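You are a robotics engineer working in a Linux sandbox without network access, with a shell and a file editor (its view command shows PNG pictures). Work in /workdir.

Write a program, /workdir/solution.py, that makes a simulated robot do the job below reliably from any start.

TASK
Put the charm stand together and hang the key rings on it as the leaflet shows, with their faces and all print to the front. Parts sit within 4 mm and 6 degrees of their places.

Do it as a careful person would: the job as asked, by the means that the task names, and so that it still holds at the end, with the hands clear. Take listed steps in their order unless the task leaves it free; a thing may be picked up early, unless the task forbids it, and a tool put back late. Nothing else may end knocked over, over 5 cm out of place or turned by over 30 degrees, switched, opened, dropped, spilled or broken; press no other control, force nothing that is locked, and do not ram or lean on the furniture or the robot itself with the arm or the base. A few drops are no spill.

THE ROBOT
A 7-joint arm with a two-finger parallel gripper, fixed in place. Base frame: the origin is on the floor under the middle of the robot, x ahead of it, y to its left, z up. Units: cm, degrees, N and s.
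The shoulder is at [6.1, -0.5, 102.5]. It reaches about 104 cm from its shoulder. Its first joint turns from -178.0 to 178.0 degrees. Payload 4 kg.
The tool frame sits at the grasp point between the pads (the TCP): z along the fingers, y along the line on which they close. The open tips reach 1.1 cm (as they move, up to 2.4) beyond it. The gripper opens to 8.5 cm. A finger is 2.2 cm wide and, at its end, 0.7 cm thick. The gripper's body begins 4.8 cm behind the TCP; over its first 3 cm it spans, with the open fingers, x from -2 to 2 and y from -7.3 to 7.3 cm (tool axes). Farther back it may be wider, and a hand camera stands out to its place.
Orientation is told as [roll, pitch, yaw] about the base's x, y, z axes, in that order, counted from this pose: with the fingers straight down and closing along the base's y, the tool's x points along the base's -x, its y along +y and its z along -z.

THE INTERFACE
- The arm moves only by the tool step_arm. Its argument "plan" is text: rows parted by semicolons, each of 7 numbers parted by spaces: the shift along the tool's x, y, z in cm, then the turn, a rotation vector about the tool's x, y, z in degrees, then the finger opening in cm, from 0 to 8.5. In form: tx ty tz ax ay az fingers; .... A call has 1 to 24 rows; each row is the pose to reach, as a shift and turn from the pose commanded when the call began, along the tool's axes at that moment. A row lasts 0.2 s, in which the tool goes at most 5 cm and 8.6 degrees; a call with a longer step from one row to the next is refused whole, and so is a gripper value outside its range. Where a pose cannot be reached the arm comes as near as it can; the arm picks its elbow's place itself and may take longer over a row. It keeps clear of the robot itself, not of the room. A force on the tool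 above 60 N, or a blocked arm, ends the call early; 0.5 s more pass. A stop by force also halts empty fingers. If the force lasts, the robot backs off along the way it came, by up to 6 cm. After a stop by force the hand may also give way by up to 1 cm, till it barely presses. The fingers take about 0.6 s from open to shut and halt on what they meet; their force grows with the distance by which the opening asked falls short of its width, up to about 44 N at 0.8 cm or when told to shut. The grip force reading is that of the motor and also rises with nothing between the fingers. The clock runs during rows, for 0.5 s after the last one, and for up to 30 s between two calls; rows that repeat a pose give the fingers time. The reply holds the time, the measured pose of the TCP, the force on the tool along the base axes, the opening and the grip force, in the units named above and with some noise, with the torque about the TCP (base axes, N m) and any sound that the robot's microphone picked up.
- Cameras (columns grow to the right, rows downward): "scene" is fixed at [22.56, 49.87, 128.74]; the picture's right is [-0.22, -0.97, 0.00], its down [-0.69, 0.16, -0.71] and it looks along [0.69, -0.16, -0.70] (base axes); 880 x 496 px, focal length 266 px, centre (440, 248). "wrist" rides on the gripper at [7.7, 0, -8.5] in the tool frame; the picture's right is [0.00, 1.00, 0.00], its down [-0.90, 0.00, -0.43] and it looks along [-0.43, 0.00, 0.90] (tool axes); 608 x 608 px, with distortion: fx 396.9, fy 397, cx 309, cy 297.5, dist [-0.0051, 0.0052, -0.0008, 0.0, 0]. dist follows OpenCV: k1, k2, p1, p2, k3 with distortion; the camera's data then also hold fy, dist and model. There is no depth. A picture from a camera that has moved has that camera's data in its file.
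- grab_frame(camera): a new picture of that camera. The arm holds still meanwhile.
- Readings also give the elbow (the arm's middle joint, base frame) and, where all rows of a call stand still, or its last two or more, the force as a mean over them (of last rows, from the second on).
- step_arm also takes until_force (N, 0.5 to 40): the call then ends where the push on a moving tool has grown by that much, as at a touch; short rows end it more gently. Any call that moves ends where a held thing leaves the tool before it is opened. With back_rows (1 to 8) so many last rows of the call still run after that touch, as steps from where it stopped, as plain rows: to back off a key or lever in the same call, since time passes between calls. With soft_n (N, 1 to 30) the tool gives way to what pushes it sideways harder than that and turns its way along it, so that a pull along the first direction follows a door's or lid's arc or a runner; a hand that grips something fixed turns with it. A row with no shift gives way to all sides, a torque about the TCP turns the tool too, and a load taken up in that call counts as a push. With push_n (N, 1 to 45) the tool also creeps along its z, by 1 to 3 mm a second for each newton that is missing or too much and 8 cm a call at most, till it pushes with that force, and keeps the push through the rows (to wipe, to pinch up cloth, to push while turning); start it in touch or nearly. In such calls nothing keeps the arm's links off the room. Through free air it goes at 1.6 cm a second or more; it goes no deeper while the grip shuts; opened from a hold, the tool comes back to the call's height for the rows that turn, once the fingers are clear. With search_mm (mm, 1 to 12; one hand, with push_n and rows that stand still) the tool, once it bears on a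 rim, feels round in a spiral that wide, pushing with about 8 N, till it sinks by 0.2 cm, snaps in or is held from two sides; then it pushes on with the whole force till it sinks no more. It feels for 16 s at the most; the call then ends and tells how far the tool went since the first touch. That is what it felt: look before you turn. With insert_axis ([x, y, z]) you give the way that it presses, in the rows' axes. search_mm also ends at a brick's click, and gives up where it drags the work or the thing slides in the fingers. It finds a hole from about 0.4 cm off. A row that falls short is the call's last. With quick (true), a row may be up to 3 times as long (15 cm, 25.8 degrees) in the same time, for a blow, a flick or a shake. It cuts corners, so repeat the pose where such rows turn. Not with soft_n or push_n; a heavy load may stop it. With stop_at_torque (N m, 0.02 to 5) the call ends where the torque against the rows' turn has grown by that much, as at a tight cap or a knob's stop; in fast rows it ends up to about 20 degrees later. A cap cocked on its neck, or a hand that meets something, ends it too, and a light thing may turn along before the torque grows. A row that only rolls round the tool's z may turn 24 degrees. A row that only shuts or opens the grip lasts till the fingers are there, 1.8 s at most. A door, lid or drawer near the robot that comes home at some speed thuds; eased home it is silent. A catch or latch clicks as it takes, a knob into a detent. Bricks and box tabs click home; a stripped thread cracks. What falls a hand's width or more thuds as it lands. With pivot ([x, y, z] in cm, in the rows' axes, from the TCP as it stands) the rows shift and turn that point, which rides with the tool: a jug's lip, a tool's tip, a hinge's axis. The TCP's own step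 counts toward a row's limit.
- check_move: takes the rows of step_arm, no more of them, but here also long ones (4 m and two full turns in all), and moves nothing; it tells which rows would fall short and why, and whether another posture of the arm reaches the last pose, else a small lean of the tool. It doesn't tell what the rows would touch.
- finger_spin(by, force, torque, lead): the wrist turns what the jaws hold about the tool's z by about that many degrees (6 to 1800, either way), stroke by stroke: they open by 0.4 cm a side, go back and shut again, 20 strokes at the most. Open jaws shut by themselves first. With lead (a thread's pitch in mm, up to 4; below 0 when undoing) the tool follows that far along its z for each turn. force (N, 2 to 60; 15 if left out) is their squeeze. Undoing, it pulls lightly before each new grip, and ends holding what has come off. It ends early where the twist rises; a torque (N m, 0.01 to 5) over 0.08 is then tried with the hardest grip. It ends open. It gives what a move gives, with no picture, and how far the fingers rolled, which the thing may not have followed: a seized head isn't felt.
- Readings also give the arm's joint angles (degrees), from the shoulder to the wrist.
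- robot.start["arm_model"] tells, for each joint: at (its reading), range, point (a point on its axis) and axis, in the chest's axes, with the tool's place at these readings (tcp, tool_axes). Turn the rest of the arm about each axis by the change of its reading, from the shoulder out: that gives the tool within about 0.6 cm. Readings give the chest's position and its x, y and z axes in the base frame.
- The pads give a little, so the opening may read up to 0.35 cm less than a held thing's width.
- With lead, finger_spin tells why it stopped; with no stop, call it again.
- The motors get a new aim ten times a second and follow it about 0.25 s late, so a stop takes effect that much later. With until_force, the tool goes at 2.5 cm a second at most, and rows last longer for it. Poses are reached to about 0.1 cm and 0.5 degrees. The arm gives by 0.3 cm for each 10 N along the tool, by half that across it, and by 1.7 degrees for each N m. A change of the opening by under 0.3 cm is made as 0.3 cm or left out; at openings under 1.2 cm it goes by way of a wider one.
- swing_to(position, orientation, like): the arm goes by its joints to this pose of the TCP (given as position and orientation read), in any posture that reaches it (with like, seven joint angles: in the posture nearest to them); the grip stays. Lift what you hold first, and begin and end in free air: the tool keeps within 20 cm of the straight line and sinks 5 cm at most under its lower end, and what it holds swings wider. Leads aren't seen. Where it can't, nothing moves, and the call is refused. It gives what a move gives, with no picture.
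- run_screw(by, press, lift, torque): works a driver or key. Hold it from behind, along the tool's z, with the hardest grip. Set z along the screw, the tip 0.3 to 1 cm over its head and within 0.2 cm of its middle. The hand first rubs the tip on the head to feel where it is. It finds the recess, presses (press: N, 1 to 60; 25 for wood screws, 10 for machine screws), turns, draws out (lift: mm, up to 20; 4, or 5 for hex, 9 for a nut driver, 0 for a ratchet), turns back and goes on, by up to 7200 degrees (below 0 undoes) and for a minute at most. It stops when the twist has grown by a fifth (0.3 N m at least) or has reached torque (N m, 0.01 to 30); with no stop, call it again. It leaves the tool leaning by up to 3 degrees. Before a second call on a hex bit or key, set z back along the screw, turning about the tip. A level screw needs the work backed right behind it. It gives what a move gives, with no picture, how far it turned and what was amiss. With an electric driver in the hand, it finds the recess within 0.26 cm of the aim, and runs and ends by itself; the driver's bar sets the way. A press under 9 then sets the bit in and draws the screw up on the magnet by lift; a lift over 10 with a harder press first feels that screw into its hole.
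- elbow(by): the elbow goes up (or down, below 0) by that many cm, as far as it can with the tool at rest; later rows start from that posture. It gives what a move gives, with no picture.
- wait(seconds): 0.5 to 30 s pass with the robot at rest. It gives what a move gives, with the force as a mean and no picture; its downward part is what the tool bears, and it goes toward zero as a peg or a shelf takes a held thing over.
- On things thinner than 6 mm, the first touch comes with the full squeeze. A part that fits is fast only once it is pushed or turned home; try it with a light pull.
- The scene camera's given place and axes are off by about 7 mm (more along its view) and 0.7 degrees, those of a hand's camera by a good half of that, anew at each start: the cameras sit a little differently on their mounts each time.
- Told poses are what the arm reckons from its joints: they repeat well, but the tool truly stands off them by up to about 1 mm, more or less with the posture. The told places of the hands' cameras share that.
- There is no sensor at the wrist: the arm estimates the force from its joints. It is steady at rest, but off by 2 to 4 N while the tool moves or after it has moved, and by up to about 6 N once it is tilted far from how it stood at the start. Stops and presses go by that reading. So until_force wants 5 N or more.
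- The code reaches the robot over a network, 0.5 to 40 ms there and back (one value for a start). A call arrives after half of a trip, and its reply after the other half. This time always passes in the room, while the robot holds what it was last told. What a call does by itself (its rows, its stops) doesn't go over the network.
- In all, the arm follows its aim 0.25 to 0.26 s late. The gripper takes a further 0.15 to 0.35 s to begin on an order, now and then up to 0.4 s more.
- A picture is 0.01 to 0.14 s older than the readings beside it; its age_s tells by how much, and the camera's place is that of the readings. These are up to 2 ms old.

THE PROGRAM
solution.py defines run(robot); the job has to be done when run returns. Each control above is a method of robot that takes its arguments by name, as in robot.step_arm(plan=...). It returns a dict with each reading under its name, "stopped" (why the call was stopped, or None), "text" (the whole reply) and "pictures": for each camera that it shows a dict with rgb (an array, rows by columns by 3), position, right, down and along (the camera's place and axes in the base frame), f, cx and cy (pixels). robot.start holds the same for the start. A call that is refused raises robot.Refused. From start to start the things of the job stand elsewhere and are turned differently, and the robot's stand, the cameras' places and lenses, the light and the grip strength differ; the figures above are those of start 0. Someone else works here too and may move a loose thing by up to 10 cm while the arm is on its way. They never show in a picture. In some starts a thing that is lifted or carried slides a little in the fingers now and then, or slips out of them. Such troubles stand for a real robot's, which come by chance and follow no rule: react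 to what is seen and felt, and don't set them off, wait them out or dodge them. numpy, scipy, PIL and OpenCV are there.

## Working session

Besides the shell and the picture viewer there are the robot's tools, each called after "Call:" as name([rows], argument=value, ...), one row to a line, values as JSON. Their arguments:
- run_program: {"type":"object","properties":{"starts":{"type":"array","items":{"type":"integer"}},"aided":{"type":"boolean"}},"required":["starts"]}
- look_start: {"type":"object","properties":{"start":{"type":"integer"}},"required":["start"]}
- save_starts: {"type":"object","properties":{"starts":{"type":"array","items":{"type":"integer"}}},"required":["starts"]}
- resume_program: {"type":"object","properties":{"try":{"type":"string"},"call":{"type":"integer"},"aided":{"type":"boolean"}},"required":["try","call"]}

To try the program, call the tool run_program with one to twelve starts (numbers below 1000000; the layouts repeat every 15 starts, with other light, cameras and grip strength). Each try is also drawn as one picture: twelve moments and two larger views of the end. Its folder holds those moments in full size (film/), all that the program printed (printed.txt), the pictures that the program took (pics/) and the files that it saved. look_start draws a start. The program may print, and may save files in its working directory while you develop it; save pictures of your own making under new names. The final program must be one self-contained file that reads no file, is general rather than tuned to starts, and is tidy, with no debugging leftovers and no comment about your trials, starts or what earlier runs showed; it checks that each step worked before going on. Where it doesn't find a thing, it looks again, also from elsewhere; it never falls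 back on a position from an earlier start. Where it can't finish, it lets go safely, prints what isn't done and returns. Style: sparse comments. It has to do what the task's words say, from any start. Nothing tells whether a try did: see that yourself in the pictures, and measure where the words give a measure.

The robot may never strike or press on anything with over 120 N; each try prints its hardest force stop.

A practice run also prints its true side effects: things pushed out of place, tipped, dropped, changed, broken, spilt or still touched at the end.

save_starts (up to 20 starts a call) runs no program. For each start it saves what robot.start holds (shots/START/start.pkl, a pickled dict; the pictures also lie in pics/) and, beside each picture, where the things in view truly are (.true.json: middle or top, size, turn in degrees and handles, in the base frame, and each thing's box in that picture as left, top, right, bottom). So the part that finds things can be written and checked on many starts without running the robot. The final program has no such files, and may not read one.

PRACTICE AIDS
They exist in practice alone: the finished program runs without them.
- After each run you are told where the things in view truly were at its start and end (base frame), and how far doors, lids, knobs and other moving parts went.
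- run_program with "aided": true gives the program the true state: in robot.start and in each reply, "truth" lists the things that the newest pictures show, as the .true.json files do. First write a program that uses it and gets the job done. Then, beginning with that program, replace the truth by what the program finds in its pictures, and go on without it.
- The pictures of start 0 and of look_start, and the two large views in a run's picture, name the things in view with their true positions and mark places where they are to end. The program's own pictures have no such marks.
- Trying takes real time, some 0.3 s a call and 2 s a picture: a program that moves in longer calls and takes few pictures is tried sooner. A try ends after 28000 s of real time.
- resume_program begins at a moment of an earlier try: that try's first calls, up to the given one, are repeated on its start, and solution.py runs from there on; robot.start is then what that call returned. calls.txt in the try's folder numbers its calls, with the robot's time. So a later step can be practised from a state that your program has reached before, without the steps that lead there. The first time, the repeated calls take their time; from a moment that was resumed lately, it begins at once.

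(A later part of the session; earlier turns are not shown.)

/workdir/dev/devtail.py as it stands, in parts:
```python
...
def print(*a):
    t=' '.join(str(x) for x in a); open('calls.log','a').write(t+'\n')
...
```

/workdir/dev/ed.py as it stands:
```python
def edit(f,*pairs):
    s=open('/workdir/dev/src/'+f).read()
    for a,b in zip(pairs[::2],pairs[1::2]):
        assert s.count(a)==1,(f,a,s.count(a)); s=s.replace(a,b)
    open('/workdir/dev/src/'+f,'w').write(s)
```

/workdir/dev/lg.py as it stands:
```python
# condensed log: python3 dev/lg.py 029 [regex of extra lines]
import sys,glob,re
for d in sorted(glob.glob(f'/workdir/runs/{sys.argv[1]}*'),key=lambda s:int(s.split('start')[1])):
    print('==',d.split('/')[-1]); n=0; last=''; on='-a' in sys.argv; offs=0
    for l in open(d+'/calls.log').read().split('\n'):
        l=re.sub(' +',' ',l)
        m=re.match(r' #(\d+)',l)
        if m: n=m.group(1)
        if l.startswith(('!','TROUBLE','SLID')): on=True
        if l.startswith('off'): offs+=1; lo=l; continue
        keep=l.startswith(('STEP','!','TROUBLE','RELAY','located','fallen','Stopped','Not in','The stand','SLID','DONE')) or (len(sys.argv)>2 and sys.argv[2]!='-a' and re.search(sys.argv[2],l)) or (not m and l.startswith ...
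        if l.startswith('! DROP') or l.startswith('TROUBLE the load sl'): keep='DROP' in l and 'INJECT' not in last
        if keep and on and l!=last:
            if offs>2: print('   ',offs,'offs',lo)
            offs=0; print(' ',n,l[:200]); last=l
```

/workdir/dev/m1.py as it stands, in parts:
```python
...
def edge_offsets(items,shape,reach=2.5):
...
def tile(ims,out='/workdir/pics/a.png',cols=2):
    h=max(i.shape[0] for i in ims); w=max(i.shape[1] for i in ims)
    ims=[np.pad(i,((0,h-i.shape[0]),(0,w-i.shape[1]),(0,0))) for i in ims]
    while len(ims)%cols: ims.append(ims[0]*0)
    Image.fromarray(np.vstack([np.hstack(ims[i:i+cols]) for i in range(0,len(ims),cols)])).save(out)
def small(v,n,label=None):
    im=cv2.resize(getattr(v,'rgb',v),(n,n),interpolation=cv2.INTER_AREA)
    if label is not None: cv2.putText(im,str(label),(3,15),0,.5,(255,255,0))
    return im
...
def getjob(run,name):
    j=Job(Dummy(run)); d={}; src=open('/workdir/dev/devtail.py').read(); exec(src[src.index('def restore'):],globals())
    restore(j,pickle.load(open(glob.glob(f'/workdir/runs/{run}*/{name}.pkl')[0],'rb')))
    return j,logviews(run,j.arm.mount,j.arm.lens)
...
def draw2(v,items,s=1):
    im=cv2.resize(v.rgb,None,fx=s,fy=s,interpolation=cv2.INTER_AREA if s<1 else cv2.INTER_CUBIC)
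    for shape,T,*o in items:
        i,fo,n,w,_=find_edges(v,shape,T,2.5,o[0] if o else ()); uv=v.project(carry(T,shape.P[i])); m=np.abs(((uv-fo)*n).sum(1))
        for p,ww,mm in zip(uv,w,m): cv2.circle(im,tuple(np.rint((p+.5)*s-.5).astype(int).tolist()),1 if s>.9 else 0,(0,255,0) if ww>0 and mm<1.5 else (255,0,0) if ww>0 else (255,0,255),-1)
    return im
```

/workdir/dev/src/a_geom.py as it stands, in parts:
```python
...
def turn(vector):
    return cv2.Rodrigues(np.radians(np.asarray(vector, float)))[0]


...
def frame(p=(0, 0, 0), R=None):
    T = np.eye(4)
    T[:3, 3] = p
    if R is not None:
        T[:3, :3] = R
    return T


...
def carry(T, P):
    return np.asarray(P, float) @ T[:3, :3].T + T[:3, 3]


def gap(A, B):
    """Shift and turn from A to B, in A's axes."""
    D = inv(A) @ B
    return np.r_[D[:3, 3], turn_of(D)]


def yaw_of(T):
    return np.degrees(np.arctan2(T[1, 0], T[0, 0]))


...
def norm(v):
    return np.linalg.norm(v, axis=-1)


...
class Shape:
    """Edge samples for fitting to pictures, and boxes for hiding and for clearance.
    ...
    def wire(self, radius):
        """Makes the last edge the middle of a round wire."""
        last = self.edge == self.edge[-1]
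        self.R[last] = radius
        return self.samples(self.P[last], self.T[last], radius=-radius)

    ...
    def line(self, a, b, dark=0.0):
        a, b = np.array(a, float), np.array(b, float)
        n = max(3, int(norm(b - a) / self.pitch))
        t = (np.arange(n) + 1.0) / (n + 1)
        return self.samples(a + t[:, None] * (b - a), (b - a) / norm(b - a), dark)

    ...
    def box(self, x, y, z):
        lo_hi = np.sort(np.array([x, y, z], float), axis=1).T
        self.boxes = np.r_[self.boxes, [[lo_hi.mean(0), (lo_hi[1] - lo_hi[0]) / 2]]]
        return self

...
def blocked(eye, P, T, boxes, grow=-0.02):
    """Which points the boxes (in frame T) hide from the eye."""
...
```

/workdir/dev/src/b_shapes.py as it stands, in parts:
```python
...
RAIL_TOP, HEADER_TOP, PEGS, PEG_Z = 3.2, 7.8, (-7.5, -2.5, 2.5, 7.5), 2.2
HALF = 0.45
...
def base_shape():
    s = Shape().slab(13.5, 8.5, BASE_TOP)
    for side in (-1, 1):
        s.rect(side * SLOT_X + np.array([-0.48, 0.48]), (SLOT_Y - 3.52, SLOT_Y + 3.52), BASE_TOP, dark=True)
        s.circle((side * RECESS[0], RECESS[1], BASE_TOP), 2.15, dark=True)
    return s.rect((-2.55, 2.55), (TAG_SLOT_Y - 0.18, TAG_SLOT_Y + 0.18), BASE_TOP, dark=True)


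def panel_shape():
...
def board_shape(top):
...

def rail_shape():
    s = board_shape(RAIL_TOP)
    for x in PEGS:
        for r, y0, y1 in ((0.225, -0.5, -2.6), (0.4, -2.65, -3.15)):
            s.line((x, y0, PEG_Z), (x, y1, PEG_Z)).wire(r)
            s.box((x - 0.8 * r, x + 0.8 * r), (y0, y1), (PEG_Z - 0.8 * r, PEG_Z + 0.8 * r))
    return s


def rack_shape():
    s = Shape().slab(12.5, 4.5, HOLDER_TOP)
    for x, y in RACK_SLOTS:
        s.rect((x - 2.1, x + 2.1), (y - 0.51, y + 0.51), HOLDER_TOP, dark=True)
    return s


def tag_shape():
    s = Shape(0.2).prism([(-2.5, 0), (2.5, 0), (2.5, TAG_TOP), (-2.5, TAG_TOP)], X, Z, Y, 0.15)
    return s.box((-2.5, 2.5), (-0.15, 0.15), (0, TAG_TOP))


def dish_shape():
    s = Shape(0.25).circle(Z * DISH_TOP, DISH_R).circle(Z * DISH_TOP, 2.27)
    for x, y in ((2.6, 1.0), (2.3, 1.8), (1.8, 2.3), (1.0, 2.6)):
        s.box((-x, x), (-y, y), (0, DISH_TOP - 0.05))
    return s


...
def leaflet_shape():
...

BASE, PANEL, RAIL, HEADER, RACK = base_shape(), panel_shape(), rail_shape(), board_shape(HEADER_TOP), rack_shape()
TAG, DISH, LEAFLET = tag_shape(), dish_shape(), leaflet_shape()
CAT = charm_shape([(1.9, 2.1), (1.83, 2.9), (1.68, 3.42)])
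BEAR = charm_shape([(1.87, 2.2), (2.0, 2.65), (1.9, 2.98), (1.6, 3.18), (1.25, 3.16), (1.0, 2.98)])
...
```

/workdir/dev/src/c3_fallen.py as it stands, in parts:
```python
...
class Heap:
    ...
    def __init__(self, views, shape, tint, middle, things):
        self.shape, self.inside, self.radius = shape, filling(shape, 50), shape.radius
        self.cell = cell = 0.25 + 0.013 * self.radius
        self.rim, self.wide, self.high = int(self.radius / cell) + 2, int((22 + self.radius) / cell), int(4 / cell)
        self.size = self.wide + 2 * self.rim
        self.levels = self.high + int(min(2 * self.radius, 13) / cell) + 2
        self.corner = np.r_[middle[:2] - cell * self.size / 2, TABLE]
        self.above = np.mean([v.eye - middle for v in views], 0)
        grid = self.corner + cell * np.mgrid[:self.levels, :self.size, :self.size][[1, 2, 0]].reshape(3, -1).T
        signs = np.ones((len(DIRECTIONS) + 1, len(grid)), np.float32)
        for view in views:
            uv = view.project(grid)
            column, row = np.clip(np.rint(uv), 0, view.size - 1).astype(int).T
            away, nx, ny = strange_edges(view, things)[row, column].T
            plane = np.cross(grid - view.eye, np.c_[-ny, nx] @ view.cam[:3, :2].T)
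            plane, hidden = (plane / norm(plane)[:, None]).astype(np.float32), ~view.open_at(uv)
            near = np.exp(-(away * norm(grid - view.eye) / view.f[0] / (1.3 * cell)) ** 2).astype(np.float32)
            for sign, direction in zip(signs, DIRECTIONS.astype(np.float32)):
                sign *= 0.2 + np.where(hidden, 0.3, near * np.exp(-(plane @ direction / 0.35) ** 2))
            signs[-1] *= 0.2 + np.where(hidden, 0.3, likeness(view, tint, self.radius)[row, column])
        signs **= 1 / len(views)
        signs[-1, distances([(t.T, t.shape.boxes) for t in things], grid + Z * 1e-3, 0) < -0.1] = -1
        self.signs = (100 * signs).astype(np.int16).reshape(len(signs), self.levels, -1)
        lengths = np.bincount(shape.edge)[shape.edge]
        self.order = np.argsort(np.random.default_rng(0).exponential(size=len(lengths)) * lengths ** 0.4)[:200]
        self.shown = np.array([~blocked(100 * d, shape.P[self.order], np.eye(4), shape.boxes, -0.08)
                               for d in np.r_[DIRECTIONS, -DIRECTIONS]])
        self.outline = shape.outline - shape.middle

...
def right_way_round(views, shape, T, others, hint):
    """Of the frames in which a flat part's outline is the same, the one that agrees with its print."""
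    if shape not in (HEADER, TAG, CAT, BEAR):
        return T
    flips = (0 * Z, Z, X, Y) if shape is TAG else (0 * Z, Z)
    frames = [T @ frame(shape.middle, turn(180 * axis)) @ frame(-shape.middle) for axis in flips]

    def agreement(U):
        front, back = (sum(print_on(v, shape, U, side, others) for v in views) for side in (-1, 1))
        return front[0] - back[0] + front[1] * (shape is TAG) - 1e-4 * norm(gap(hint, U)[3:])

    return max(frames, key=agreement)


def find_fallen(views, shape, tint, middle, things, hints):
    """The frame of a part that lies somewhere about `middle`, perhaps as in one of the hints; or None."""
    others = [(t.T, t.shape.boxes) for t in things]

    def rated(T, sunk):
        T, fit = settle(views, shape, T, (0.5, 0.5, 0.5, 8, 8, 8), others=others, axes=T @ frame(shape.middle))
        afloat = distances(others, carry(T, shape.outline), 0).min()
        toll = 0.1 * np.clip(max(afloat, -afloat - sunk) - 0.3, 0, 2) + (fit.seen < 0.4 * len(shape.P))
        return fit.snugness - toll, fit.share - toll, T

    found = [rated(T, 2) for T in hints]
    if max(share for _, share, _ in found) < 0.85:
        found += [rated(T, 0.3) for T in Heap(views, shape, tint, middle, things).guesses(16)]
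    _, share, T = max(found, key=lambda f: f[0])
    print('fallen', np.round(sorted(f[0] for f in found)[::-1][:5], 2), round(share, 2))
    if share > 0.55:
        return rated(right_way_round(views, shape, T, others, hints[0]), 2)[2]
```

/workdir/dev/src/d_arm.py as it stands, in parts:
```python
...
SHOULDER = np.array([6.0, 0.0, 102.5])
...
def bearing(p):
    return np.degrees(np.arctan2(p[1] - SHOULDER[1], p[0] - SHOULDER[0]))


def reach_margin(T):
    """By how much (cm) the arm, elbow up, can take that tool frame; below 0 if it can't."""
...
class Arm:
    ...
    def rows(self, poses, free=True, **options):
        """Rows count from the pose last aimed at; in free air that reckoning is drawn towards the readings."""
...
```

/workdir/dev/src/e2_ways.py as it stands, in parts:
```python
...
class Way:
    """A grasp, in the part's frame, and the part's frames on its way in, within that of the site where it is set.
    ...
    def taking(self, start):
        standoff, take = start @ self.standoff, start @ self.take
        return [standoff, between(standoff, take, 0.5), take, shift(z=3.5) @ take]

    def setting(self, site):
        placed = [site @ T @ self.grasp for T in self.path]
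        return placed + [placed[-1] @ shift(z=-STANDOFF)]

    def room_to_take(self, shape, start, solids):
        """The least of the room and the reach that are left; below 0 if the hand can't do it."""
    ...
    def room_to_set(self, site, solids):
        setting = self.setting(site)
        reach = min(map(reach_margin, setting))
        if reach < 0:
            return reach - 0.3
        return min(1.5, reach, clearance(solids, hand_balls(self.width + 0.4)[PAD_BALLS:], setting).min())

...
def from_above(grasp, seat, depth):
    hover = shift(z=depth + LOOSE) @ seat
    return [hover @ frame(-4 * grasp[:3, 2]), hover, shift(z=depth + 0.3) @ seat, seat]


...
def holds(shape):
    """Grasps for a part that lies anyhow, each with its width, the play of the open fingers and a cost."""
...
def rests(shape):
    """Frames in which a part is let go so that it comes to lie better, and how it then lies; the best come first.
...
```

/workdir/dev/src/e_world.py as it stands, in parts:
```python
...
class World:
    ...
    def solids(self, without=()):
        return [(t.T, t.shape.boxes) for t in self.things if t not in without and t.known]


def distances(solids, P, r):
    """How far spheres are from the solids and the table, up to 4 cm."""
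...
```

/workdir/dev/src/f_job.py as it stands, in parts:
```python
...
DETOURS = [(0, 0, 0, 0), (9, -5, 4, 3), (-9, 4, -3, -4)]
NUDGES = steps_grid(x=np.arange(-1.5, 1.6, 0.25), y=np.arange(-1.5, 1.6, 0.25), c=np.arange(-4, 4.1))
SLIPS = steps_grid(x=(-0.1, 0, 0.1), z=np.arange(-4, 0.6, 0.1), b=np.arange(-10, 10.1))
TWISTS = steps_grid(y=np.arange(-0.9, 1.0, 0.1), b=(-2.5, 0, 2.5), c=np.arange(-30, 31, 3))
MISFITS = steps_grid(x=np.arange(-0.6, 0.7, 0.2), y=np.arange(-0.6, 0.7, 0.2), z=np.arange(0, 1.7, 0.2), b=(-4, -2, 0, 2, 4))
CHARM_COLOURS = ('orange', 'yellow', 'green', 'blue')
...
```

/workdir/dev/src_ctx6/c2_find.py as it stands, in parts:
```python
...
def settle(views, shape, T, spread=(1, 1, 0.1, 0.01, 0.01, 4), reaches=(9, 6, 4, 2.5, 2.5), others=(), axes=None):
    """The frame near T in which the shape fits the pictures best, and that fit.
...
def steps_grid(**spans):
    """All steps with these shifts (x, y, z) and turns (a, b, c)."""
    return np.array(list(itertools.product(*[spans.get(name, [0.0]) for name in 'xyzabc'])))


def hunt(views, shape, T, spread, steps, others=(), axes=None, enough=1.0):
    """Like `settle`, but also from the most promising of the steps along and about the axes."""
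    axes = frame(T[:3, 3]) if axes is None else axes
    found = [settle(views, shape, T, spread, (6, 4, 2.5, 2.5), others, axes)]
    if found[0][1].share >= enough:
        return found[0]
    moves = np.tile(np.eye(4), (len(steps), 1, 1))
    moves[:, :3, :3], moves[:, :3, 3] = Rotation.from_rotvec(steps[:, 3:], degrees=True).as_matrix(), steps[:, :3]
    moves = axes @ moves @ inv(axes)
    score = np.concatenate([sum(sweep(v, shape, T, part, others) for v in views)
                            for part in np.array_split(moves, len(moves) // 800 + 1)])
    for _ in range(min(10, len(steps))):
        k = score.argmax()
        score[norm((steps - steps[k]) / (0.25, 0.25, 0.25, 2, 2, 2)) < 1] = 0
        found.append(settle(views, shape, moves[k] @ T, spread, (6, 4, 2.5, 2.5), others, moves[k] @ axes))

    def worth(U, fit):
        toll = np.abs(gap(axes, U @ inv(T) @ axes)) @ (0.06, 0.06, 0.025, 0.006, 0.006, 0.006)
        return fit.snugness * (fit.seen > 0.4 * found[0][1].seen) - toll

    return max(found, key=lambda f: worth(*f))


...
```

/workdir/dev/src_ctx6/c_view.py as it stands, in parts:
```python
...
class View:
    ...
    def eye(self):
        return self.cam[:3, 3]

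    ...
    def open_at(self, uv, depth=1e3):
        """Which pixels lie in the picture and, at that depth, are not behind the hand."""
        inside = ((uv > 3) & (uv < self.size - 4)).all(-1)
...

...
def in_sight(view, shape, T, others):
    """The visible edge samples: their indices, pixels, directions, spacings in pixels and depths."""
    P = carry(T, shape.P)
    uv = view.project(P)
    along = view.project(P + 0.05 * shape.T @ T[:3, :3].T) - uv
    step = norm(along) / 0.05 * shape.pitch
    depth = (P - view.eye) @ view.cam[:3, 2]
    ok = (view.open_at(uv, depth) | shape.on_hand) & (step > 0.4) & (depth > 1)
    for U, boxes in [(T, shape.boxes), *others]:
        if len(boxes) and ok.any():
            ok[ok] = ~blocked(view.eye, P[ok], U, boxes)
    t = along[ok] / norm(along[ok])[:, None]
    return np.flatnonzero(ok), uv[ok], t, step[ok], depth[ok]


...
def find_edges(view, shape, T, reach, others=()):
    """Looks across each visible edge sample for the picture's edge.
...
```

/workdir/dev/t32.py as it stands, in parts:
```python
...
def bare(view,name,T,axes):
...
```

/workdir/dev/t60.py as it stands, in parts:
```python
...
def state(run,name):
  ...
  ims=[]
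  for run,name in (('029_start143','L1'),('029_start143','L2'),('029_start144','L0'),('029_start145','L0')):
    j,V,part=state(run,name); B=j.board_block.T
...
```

View /workdir/pics/a.png

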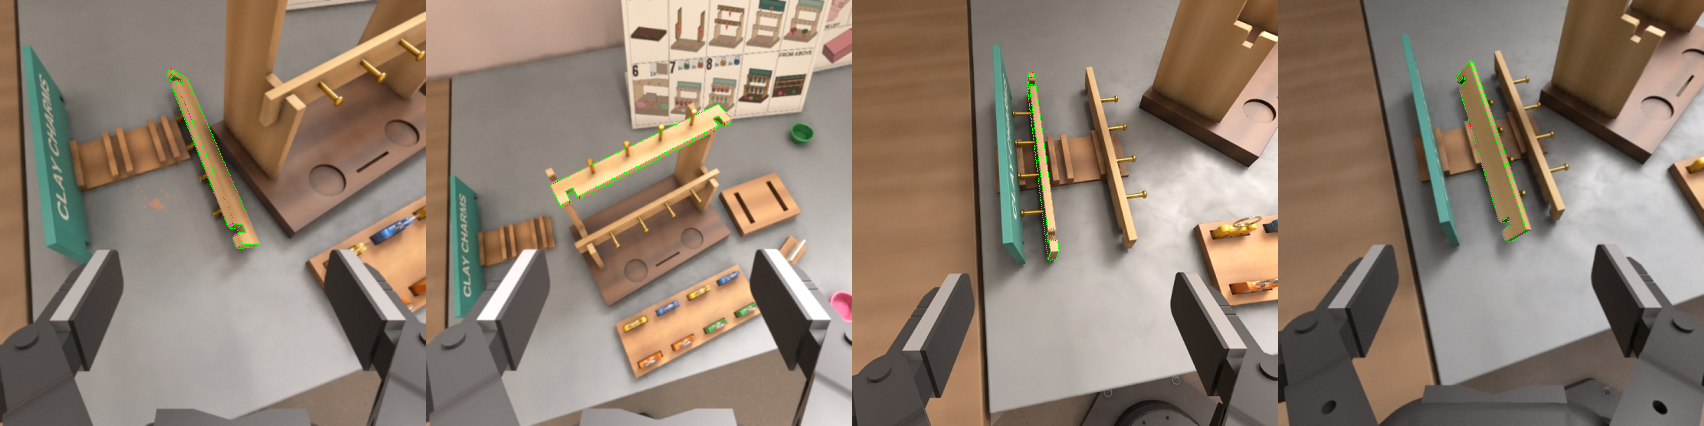

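```bash
cd /workdir && cat > dev/t61.py <<'EOF'
exec(open('/workdir/dev/t60.py').read().split("if __name__")[0])
j,V,part=state('029_start143','L2'); shape=part.shape; solids=j.world.solids([part]); site=j.base
print(site.T[:3,3].round(1),yaw_of(site.T),bearing(site.T[:3,3]),norm((site.T[:3,3]-SHOULDER)[:2]))
ch=next(rests(shape)); rows=[]
for (loose,lying),h in itertools.product(ch,list(holds(shape))):
    way=Way(*h[:3],from_above(h[0],loose,1),h[3]); a=way.room_to_take(shape,part.T,solids); b=way.room_to_set(site.T,solids)
    rows.append((min(a,b),a,b,h[1],carry(h[0],Z*2).round(1),h[0][:3,2].round(2),lying[:3,1],np.round([reach_margin(T) for T in way.taking(part.T)+way.setting(site.T)],1)))
for r in sorted(rows,key=lambda r:-r[0])[:6]: print(np.round(r[:3],2),*r[3:])
j,V,part=state('029_start145','L0'); n=[int(l.split()[-1]) for l in open('/workdir/runs/029_start145/calls.log') if l.startswith('SAVED L0')][0]
vs=[V[i] for i in sorted(V) if i<=n][-3:]; others=j.world.solids([part]); ims=[]
for U in (part.T,part.T@frame(R=turn(Z*180))):
    T,fit=settle(vs,part.shape,U,(.5,.5,.5,8,8,8),others=others,axes=U@frame(part.shape.middle)); print(fit.share,fit.snugness,fit.seen,distances(others,carry(T,part.shape.outline),0).min())
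tile([draw2(v,[(part.shape,part.T,others)],1)[50:450,100:500] for v in vs],cols=3)
EOF
python3 dev/t61.py; python3 dev/lg.py 029_start143 'held|load|look' | sed -n 1,200p | tail -32
```

```text
[62.8 31.7 74. ] -29.878057099692548 29.150431427990565 65.02008185051152
[-0.72  1.5  -0.72] 3.2 [ 9.7 -0.6  1.6] [0.71 0.71 0.  ] [0. 0. 1.] [ 6.5  6.7  6.6  5.5 -0.4  0.4  0.5  0.6 -0.4]
[-0.74 -0.74  1.5 ] 3.2 [9.7 0.6 1.6] [ 0.71 -0.71  0.  ] [0. 0. 1.] [-0.4 -0.   0.5  0.3  5.1  5.2  5.6  5.9  5.7]
[-0.74 -0.74  1.5 ] 3.2 [9.7 0.6 1.6] [ 0.71 -0.71  0.  ] [0. 0. 1.] [-0.4 -0.   0.5  0.3  5.1  5.2  5.6  5.9  5.7]
[-1.11 -1.11  1.5 ] 3.2 [5.3 0.6 1.6] [ 0.82 -0.57  0.  ] [0. 0. 1.] [-0.8 -0.3  0.4  0.4  8.5  8.6  8.9  9.2  9. ]
[-1.13 -1.13 -0.72] 3.2 [ 9.7 -0.6  1.6] [ 0.71  0.71 -0.  ] [0. 0. 1.] [ 6.5  6.7  6.6  5.5 -0.4  0.4  0.5  0.6 -0.4]
[-1.44 -1.44 -1.02] 3.2 [ 5.3 -0.6  1.6] [0.82 0.57 0.  ] [0. 0. 1.] [ 9.8 10.   9.9  9.  -0.3  0.5  0.5  0.5 -0.7]
0.9556343076770176 0.6838260817735281 1089 -0.4876265731085341
0.9560755303709945 0.6836705937049123 1126 -0.6397110035759255
  148 RELAY rail 0.9 [-0. 0. 1.3] [-0. 0. 1.] [[0.0, 0.0, -1.0], [0.0, 1.0, 0.0]]
  161 look rail [-0.16 -0.04 -0.09 -0.02 -0.16 0.18] 0.92 315
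  164 held [ 0.02 -0.01 -0.03 -0.2 0.26 0.12] 0.88
  165 load [-0. -0.01 -0.06 0.01 0.09 -0.04] 0.99 89 0.88
  169 look base [ 0.09 -0.06 -0. 0.01 0.01 0.2 ] 0.99 61
  169 load [-0.04 -0.02 -0.5 -0.01 -0.32 -0.05] 0.99 90 0.88
  169 SLID
  184 fallen [0.68] 0.91
  184 located rail [65.7 34.4 98.2] axes up [ 0. -1. 0.01]
  184 STEP rail -14.4 tilt 50 0.9
  184 RELAY rail 0.9 [-0. 0. 1.3] [-0. 0. 1.] [[0.0, 0.0, 1.0], [0.0, 1.0, 0.0]]
  190 look rail [ 0.75 0.01 0.59 -0.01 -0.12 0.02] 0.86 338
  193 held [-0.01 -0.02 -0.03 0.05 -0.26 -0.12] 0.88
  194 load [ 0.09 0. -0.1 0.08 0.24 -0.03] 0.99 88 0.88
  198 look base [-0.05 -0.13 0.09 0.01 -0.06 -0.49] 0.92 97
  198 load [-0.03 0.04 0.17 -0.04 0.11 0.03] 0.97 88 0.88
  211 fallen [0.67 0.59 0.58 0.58 0.58] 0.71
  211 located rail [64.1 34.7 81.9] axes up [-0.01 -0.01 1. ]
  211 STEP rail -2.36 tilt 10 0.9
  211 TROUBLE the rail lies where the hand cannot take it
  211 STEP rail -2.36 tilt 10 0.9
  211 TROUBLE the rail lies where the hand cannot take it
  211 STEP rail -2.36 tilt 10 0.9
  211 TROUBLE the rail lies where the hand cannot take it
  211 STEP rail -2.36 tilt 10 0.9
  211 TROUBLE the rail lies where the hand cannot take it
  211 STEP rail -2.36 tilt 10 0.9
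  211 TROUBLE the rail lies where the hand cannot take it
  211 STEP rail -2.36 tilt 10 0.9
  211 TROUBLE the rail lies where the hand cannot take it
  211 Not in place: rail, header, pink dish, green dish, price tag, orange key ring, green key ring, orange key ring, green key ring, blue key ring, yellow key ring, blue key ring, yellow key ring
  211 DONE
```

View /workdir/pics/a.png

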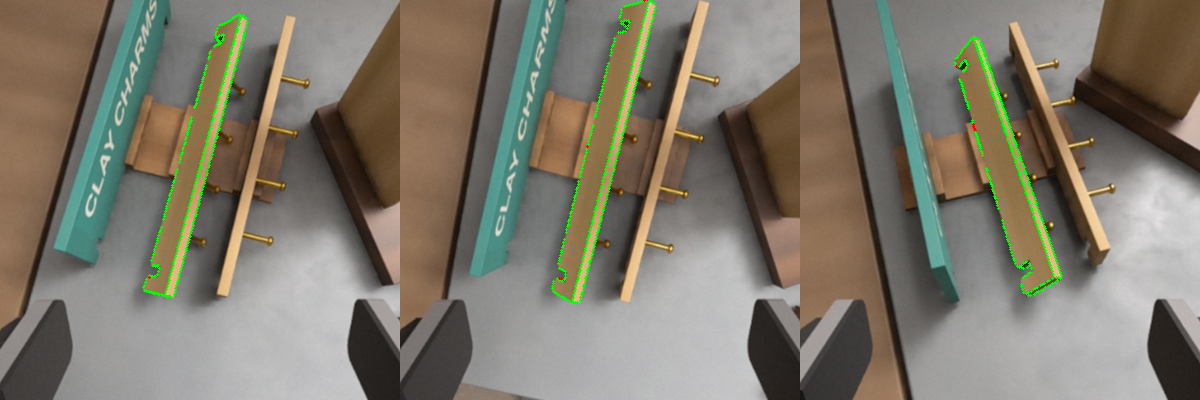

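```bash
cd /workdir && sed -n '/#194/,/#211/p' runs/029_start143/calls.log | cut -c1-190; cat > dev/t62.py <<'EOF'
exec(open('/workdir/dev/m1.py').read())
j,V=getjob('029_start143','L3')
ks=[i for i in sorted(V) if 190<=i<=211]; print(ks)
tile([small(V[i],400,i) for i in ks[1:5]],cols=4)
EOF
python3 dev/t62.py
```

```text
  #194 step_ until_force=25 t=401 p=[65.5, 32.68, 100.3] w=0.88 F=[4, 2, 0] q= 
load [ 0.09  0.   -0.1   0.08  0.24 -0.03] 0.99 88 0.88
  #197 step_ t=407 p=[60.14, 24.19, 103.41] w=0.88 F=[4, 2, 0] q=[0, 42, 4, 117, -114, 84, 19] 
  #198 step_ t=410 p=[62.77, 29.4, 99.32] w=0.88 F=[4, 3, -1] q=[9, 50, 9, 113, -123, 86, 71] 
look base [-0.05 -0.13  0.09  0.01 -0.06 -0.49] 0.92 97
load [-0.03  0.04  0.17 -0.04  0.11  0.03] 0.97 88 0.88
  #200 step_ until_force=10 t=413 p=[64.54, 32.83, 98.26] w=0.88 F=[2, 2, -1] q= 
  #201 step_ until_force=6 t=415 p=[64.56, 32.8, 96.94] w=0.88 F=[4, 1, -1] q= 
  #202 step_ t=417 p=[64.56, 32.79, 96.94] w=2.20 F=[4, 2, -1] q= 
  #203 step_ t=419 p=[61.05, 26.73, 97.02] w=2.20 F=[4, 1, -1] q= 
  #205 step_ t=424 p=[60.4, 14.95, 114.33] w=8.53 F=[2, 2, 0] q=[11, 27, 34, 76, -65, 89, 102] 
  #208 step_ t=427 p=[58.37, 30.49, 122.04] w=8.53 F=[1, 1, 0] q=[48, 32, 51, 38, -33, 96, 13] 
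  #211 step_ t=430 p=[47.94, 24.4, 114.38] w=8.53 F=[2, 0, 1] q= 
[191, 195, 199, 206, 209]
```

View /workdir/pics/a.png

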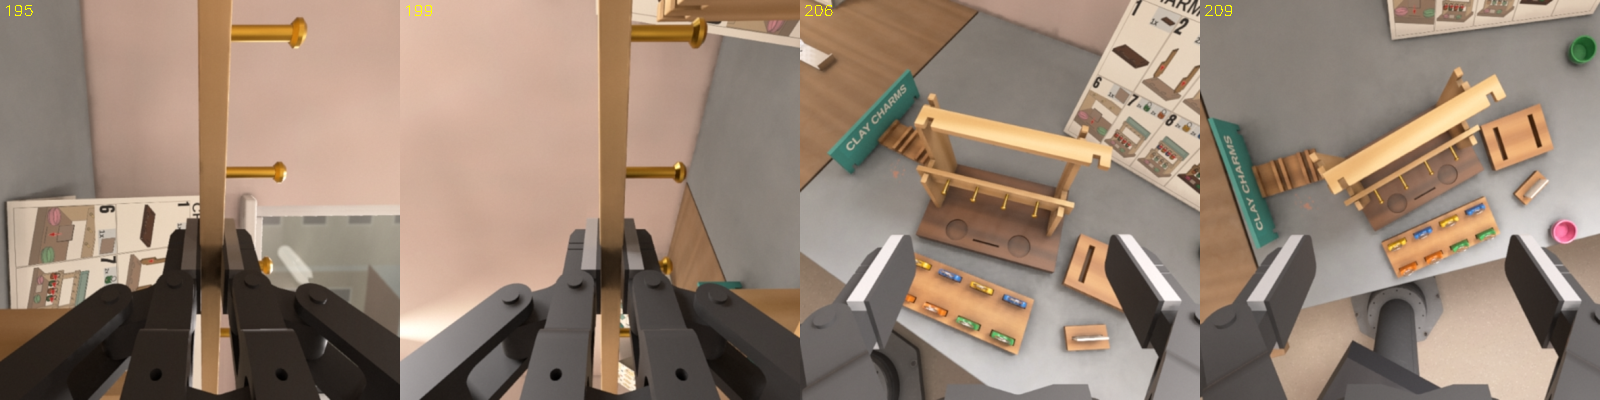

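```bash
cd /workdir && cat dev/dd.py dev/t51.py; ls runs/*/d*.pkl | tr '\n' ' ' | cut -c1-1500; nproc
```

```text
# drop data
exec(open('/workdir/dev/m1.py').read())
def cases():
    for f in sorted(glob.glob('/workdir/runs/*/d[0-9]*.pkl')):
        yield f.split('/')[-2],f.split('/')[-1][:-4]
_c={}
def case(run,name):
    if run not in _c: _c.clear(); _c[run]=getjob(run,name)[1]
    V=_c[run]; j=Job(Dummy(run)); restore(j,pickle.load(open(f'/workdir/runs/{run}/{name}.pkl','rb')))
    n=[int(l.split()[-1]) for l in open(f'/workdir/runs/{run}/calls.log') if l.startswith('SAVED '+name+' ')][0]
    ks=[k for k in V if k<=n][-3:]
    return j,j.world.things[j.extra[0]],j.extra[1],[V[k] for k in ks],V,ks
def crop(v,p,r,n):
    uv=v.project(np.array(p)[None])[0]; R=r*v.f[0]/norm(v.eye-p)
    return cv2.warpAffine(v.rgb,np.array([[n/2/R,0,n/2-uv[0]*n/2/R],[0,n/2/R,n/2-uv[1]*n/2/R]]),(n,n),flags=cv2.INTER_CUBIC)
exec(open('/workdir/dev/dd.py').read())
ims=[]; sel=sys.argv[1:]
def gettint(j,part,V,ks):
    sv=[V[k] for k in sorted(V)[:5]]; i=j.world.things.index(part)
    if part in j.dishes:
        return np.median(np.concatenate([chroma(v.smooth[tinted(v,part.colour,.3)>0]) for v in sv]),0)
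    T=j.panel_block.T@PANEL_SEATS[j.panels.index(part)] if part in j.panels else j.board_block.T@BOARD_SEATS[j.boards.index(part)] if part in j.boards else j.tag_block.T@TAG_SEAT if part is j.tag else j.rack.T@shift(*RACK_SLOTS[j.charms.index(part)],.4)
    v=[V[k] for k in V if k<ks[0] and norm(carry(inv(T),V[k].tool[:3,3])-part.shape.middle)<13 and V[k].width>2 and not 3.4<V[k].width<4.2][-1]
    return tint_of(v,part.shape,T,j.world.solids())
for run,name in cases():
    if sel and not any(s in run[-3:]+name for s in sel): continue
    j,part,p,vs,V,ks=case(run,name); tint=gettint(j,part,V,ks)
    t0=time.time(); things=[t for t in j.world.things if t.known]
    T=find_fallen(vs,part.shape,tint,p,things,[frame(p)])
    if T is None: print(run[-3:]+name,'NONE'); continue
    print(run[-3:]+name,part.name,(carry(T,part.shape.middle)-p).round(1),'tilt',round(np.degrees(np.arccos(T[2,2]))),'front up',round(-T[2,1],2),round(time.time()-t0),flush=True)
    v=copy.copy(vs[1]); v.rgb=draw2(v,[(part.shape,T,j.world.solids())]) if part.shape in(PANEL,RAIL,HEADER) else draw2(v,[(part.shape,T,j.world.solids())],.8999999+.1)[:608,:608]
    ims.append(small(crop(v,carry(T,part.shape.middle),15 if part.shape in(PANEL,RAIL,HEADER) else 5,200),200,run[-3:]+name))
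tile(ims,cols=7)
runs/020_start3/drop.pkl runs/023_start120/drop.pkl runs/023_start126/d5.pkl runs/023_start126/d6.pkl runs/024_start128/d0.pkl runs/024_start128/d1.pkl runs/024_start128/d2.pkl runs/024_start128/d3.pkl runs/024_start128/d4.pkl runs/024_start129/d0.pkl runs/024_start129/d1.pkl runs/024_start129/d2.pkl runs/024_start129/d3.pkl runs/024_start129/d4.pkl runs/026_start136/d4.pkl runs/026_start140/d2.pkl runs/027_start134/d5.pkl runs/027_start134/d6.pkl runs/027_start134/d8.pkl runs/027_start134/d9.pkl runs/027_start138/d10.pkl runs/027_start138/d12.pkl runs/027_start138/d5.pkl runs/027_start138/d6.pkl runs/027_start138/d8.pkl runs/027_start138/d9.pkl 
2
```

```bash
cd /workdir && cp -r dev/src dev/src_ctx7 && python3 - <<'EOF'
exec(open('dev/ed.py').read())
edit('c_view.py',"""    ok = (view.open_at(uv, depth) | shape.on_hand) & (step > 0.4) & (depth > 1)
""","""    ok = (view.open_at(uv, depth) | shape.on_hand) & (step > 0.4) & (depth > 1)
    P = P + (view.eye - P) * (2.5 * np.abs(shape.R) / np.maximum(depth, 1))[:, None]
""")
edit('c3_fallen.py',"~blocked(100 * d, shape.P[self.order], np.eye(4), shape.boxes, -0.08)","~blocked(100 * d, (shape.P + 2.5 * np.abs(shape.R)[:, None] * d)[self.order], np.eye(4), shape.boxes, -0.08)")
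EOF
cat > dev/t63.py <<'EOF'
exec(open('/workdir/dev/t60.py').read().split("if __name__")[0])
items=[];ims=[]
for run,name in (('029_start143','L0'),('029_start143','L1'),('029_start143','L2'),('029_start144','L0'),('029_start145','L0'),('029_start146','L0'),('029_start146','L1')):
    j,V,part=state(run,name); n=[int(l.split()[-1]) for l in open(f'/workdir/runs/{run}/calls.log') if l.startswith('SAVED '+name)][0]
    vs=[V[i] for i in sorted(V) if i<=n][-3:]; others=j.world.solids([part]); out=[]
    for U in (part.T,part.T@frame(R=turn(Z*180))):
        T,fit=settle(vs,part.shape,U,(.5,.5,.5,8,8,8),others=others,axes=U@frame(part.shape.middle)); out.append((fit.snugness,fit.share,T)); print(run,name,round(fit.share,2),round(fit.snugness,2),fit.seen,gap(U,T).round(2))
    T=max(out,key=lambda o:o[0])[2]; items+=[(v,T,others) for v in vs]; ims.append(draw2(vs[1],[(part.shape,T,others)],1)[50:450,100:500])
s=copy.copy(RAIL); keep=s.R!=0
for a in 'P T D R edge'.split(): setattr(s,a,getattr(s,a)[keep])
edge_offsets(items,s)
tile(ims[1:5],cols=4)
EOF
python3 dev/t63.py
```

```text
029_start143 L0 0.9 0.6 1263 [-0.02  0.02 -0.01  0.44  0.03  0.01]
029_start143 L0 0.56 0.39 1268 [ 0.01 -0.   -0.   -0.03 -0.02  0.01]
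029_start143 L1 0.81 0.55 1284 [ 0.    0.   -0.    0.11  0.03  0.02]
029_start143 L1 0.58 0.39 1426 [-0.    0.    0.    0.04 -0.01  0.  ]
029_start143 L2 0.9 0.65 1359 [-0.   -0.01 -0.01  0.08  0.01 -0.02]
029_start143 L2 0.92 0.68 1172 [-0.    0.   -0.    0.01  0.    0.  ]
029_start144 L0 0.77 0.57 1329 [ 0.08 -0.    0.06 -0.03 -0.17 -0.02]
029_start144 L0 0.55 0.4 1324 [ 0.    0.   -0.    0.02  0.    0.  ]
029_start145 L0 0.61 0.44 1354 [ 0.   -0.    0.   -0.01 -0.01 -0.01]
029_start145 L0 0.84 0.59 1310 [-0.04  0.   -0.02  0.36  0.09 -0.08]
029_start146 L0 0.82 0.54 1340 [-0.07 -0.01 -0.01  0.27  0.13 -0.2 ]
029_start146 L0 0.82 0.57 1177 [ 0.   -0.    0.   -0.   -0.01 -0.01]
029_start146 L1 0.87 0.55 1376 [ 0.05  0.06 -0.02  2.26 -0.03  0.12]
029_start146 L1 0.84 0.62 1192 [-0.   -0.   -0.   -0.01  0.   -0.  ]
40 mid [-7.5  -1.55  2.2 ] dir [ 0. -1.  0.] -> [-7.513 -1.55   2.274] sd [0.02 0.18 0.05] 30
41 mid [-7.5  -1.55  2.2 ] dir [ 0. -1.  0.] -> [-7.503 -1.55   2.135] sd [0.02 0.18 0.05] 27
42 mid [-7.5 -2.9  2.2] dir [ 0. -1.  0.] -> [-7.487 -2.9    2.249] sd [0.02 0.18 0.07] 15
43 mid [-7.5 -2.9  2.2] dir [ 0. -1.  0.] -> [-7.521 -2.9    2.093] sd [0.02 0.18 0.05] 14
44 mid [-2.5  -1.55  2.2 ] dir [ 0. -1.  0.] -> [-2.518 -1.55   2.243] sd [0.02 0.18 0.04] 31
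45 mid [-2.5  -1.55  2.2 ] dir [ 0. -1.  0.] -> [-2.499 -1.55   2.1  ] sd [0.03 0.18 0.05] 21
46 mid [-2.5 -2.9  2.2] dir [ 0. -1.  0.] -> [-2.478 -2.9    2.22 ] sd [0.03 0.18 0.06] 13
47 mid [-2.5 -2.9  2.2] dir [ 0. -1.  0.] -> [-2.516 -2.9    2.117] sd [0.03 0.18 0.06] 14
48 mid [ 2.5  -1.55  2.2 ] dir [ 0. -1.  0.] -> [ 2.507 -1.55   2.239] sd [0.02 0.18 0.03] 32
49 mid [ 2.5  -1.55  2.2 ] dir [ 0. -1.  0.] -> [ 2.47  -1.55   2.173] sd [0.02 0.18 0.04] 27
50 mid [ 2.5 -2.9  2.2] dir [ 0. -1.  0.] -> [ 2.484 -2.9    2.176] sd [0.03 0.18 0.04] 13
51 mid [ 2.5 -2.9  2.2] dir [ 0. -1.  0.] -> [ 2.488 -2.9    2.125] sd [0.03 0.18 0.04] 12
52 mid [ 7.5  -1.55  2.2 ] dir [ 0. -1.  0.] -> [ 7.519 -1.55   2.185] sd [0.02 0.18 0.03] 36
53 mid [ 7.5  -1.55  2.2 ] dir [ 0. -1.  0.] -> [ 7.536 -1.55   2.097] sd [0.03 0.18 0.04] 22
54 mid [ 7.5 -2.9  2.2] dir [ 0. -1.  0.] -> [ 7.508 -2.9    2.192] sd [0.03 0.18 0.04] 14
55 mid [ 7.5 -2.9  2.2] dir [ 0. -1.  0.] -> [ 7.506 -2.9    2.131] sd [0.03 0.18 0.04] 10
```

View /workdir/pics/a.png

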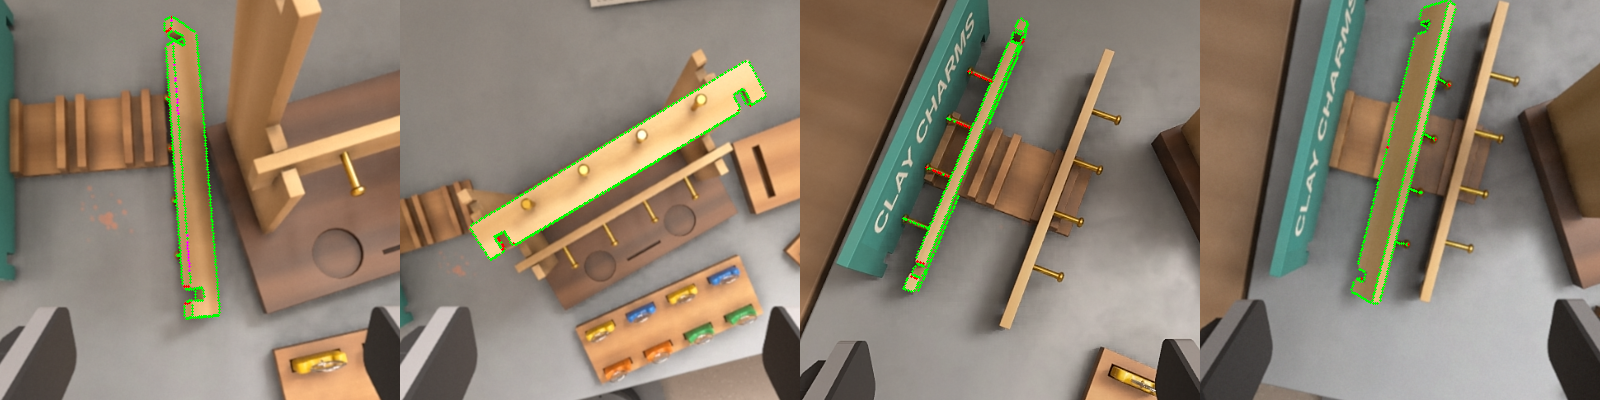

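```bash
cd /workdir && cp dev/src_ctx7/c_view.py dev/src_ctx7/c3_fallen.py dev/src/ && python3 - <<'EOF'
exec(open('dev/ed.py').read())
edit('b_shapes.py',"""def rail_shape():
    s = board_shape(RAIL_TOP)
    for x in PEGS:
        for r, y0, y1 in ((0.225, -0.5, -2.6), (0.4, -2.65, -3.15)):
            s.line((x, y0, PEG_Z), (x, y1, PEG_Z)).wire(r)
            s.box((x - 0.8 * r, x + 0.8 * r), (y0, y1), (PEG_Z - 0.8 * r, PEG_Z + 0.8 * r))
    return s
""","""def rail_shapes():
    \"\"\"The rail, and apart from it the edges of its pegs.\"\"\"
    rail, pegs = board_shape(RAIL_TOP), board_shape(RAIL_TOP).bare()
    for x in PEGS:
        for r, y0, y1 in ((0.225, -0.5, -2.6), (0.4, -2.65, -3.15)):
            pegs.line((x, y0, PEG_Z), (x, y1, PEG_Z)).wire(r)
            rail.box((x - 0.8 * r, x + 0.8 * r), (y0, y1), (PEG_Z - 0.8 * r, PEG_Z + 0.8 * r))
    return rail, pegs
""".replace("board_shape(RAIL_TOP).bare()","Shape(0.25).box((-13, 13), (-HALF, HALF), (0, RAIL_TOP))"),
"BASE, PANEL, RAIL, HEADER, RACK = base_shape(), panel_shape(), rail_shape(), board_shape(HEADER_TOP), rack_shape()\nTAG, DISH, LEAFLET = tag_shape(), dish_shape(), leaflet_shape()",
"BASE, PANEL, HEADER, RACK = base_shape(), panel_shape(), board_shape(HEADER_TOP), rack_shape()\n(RAIL, RAIL_PEGS), TAG, DISH, LEAFLET = rail_shapes(), tag_shape(), dish_shape(), leaflet_shape()")
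edit('c3_fallen.py',"""that agrees with its print.\"\"\"
    if shape not in (HEADER, TAG, CAT, BEAR):
        return T""","""that agrees with its print or pegs.\"\"\"
    if shape in (PANEL, DISH):
        return T""",
"""    def agreement(U):
""","""    def agreement(U):
        if shape is RAIL:
            edges = [find_edges(v, RAIL_PEGS, U, 2.5, others) for v in views]
            print('pegs', sum(e[3].sum() for e in edges).round(1), sum(e[4].sum() for e in edges).round(1))
            return sum((seen - 0.6 * due).sum() for *_, seen, due in edges)
""",
"""    found = [rated(T, 2) for T in hints]
""","""    found = [rated(hunt(views, shape, T, (0.4, 0.4, 0.4, 3, 3, 3), NUDGES, others, frame(carry(T, shape.middle)), 0.85)[0], 2)
             for T in hints]
""")
edit('f_job.py',"NUDGES = steps_grid(x=np.arange(-1.5, 1.6, 0.25), y=np.arange(-1.5, 1.6, 0.25), c=np.arange(-4, 4.1))\n","")
edit('c2_find.py',"""def hunt(views""","""NUDGES = steps_grid(x=np.arange(-1.5, 1.6, 0.25), y=np.arange(-1.5, 1.6, 0.25), c=np.arange(-4, 4.1))


def hunt(views""")
EOF
cat > dev/t63.py <<'EOF'
exec(open('/workdir/dev/t60.py').read().split("if __name__")[0])
for run,name in (('029_start143','L0'),('029_start143','L1'),('029_start143','L2'),('029_start143','L3'),('029_start144','L0'),('029_start145','L0'),('029_start146','L0'),('029_start146','L1')):
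    j,V,part=state(run,name); n=[int(l.split()[-1]) for l in open(f'/workdir/runs/{run}/calls.log') if l.startswith('SAVED '+name)][0]
    vs=[V[i] for i in sorted(V) if i<=n+1][-3:]; others=j.world.solids([part]); print(run,name)
    if name=='L3':
        hint=j.base.T@list(rests(RAIL))[1][1][0]; print(hint[:3,1:3].T.round(1))
        T=find_fallen(vs,RAIL,np.zeros(3),carry(hint,RAIL.middle),[t for t in j.world.things if t is not part],[hint]); print(gap(hint,T).round(2))
    else: print(gap(part.T,right_way_round(vs,RAIL,part.T,others,part.T))[3:].round())
EOF
python3 dev/t63.py
```

```text
029_start143 L0
pegs 263.3 264.0
pegs 174.6 256.0
[0. 0. 0.]
029_start143 L1
pegs 82.8 84.7
pegs 12.9 237.1
[0. 0. 0.]
029_start143 L2
pegs 144.6 145.0
pegs 0.0 0.0
[ 0. -0. -0.]
029_start143 L3
[[ 0.   0.   1. ]
 [ 0.5  0.9 -0. ]]
fallen [0.71] 0.91
pegs 0.0 0.0
pegs 0.0 141.0
[-0.88 -0.02 -0.62 -0.29 -0.37 -0.13]
029_start144 L0
pegs 263.0 264.0
pegs 172.6 240.0
[0. 0. 0.]
029_start145 L0
pegs 35.1 257.0
pegs 16.8 172.1
[  0.   0. 180.]
029_start146 L0
pegs 160.6 161.0
pegs 0.0 12.0
[0. 0. 0.]
029_start146 L1
pegs 187.3 187.4
pegs 35.9 45.2
[-0. -0. -0.]
```

```bash
cd /workdir && python3 - <<'EOF'
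exec(open('dev/ed.py').read())
edit('c3_fallen.py',"""    frames = [T @ frame(shape.middle, turn(180 * axis)) @ frame(-shape.middle) for axis in flips]
""","""    frames = [T @ frame(Z * shape.middle, turn(180 * axis)) @ frame(-Z * shape.middle) for axis in flips]
""","seen - 0.6 * due","seen - 0.8 * due")
EOF
python3 dev/t63.py | tr '\n' ' '
```

```text
029_start143 L0 pegs 263.3 264.0 pegs 47.9 255.4 [0. 0. 0.] 029_start143 L1 pegs 82.8 84.7 pegs 48.9 253.6 [0. 0. 0.] 029_start143 L2 pegs 144.6 145.0 pegs 0.0 0.0 [ 0. -0. -0.] 029_start143 L3 [[ 0.   0.   1. ]  [ 0.5  0.9 -0. ]] fallen [0.71] 0.91 pegs 0.0 0.0 pegs 31.2 163.4 [-0.88 -0.02 -0.62 -0.29 -0.37 -0.13] 029_start144 L0 pegs 263.0 264.0 pegs 0.7 128.0 [0. 0. 0.] 029_start145 L0 pegs 35.1 257.0 pegs 129.7 130.8 [  0.   0. 180.] 029_start146 L0 pegs 160.6 161.0 pegs 0.0 0.0 [0. 0. 0.] 029_start146 L1 pegs 187.3 187.4 pegs 22.9 40.5 [-0. -0. -0.] 
```

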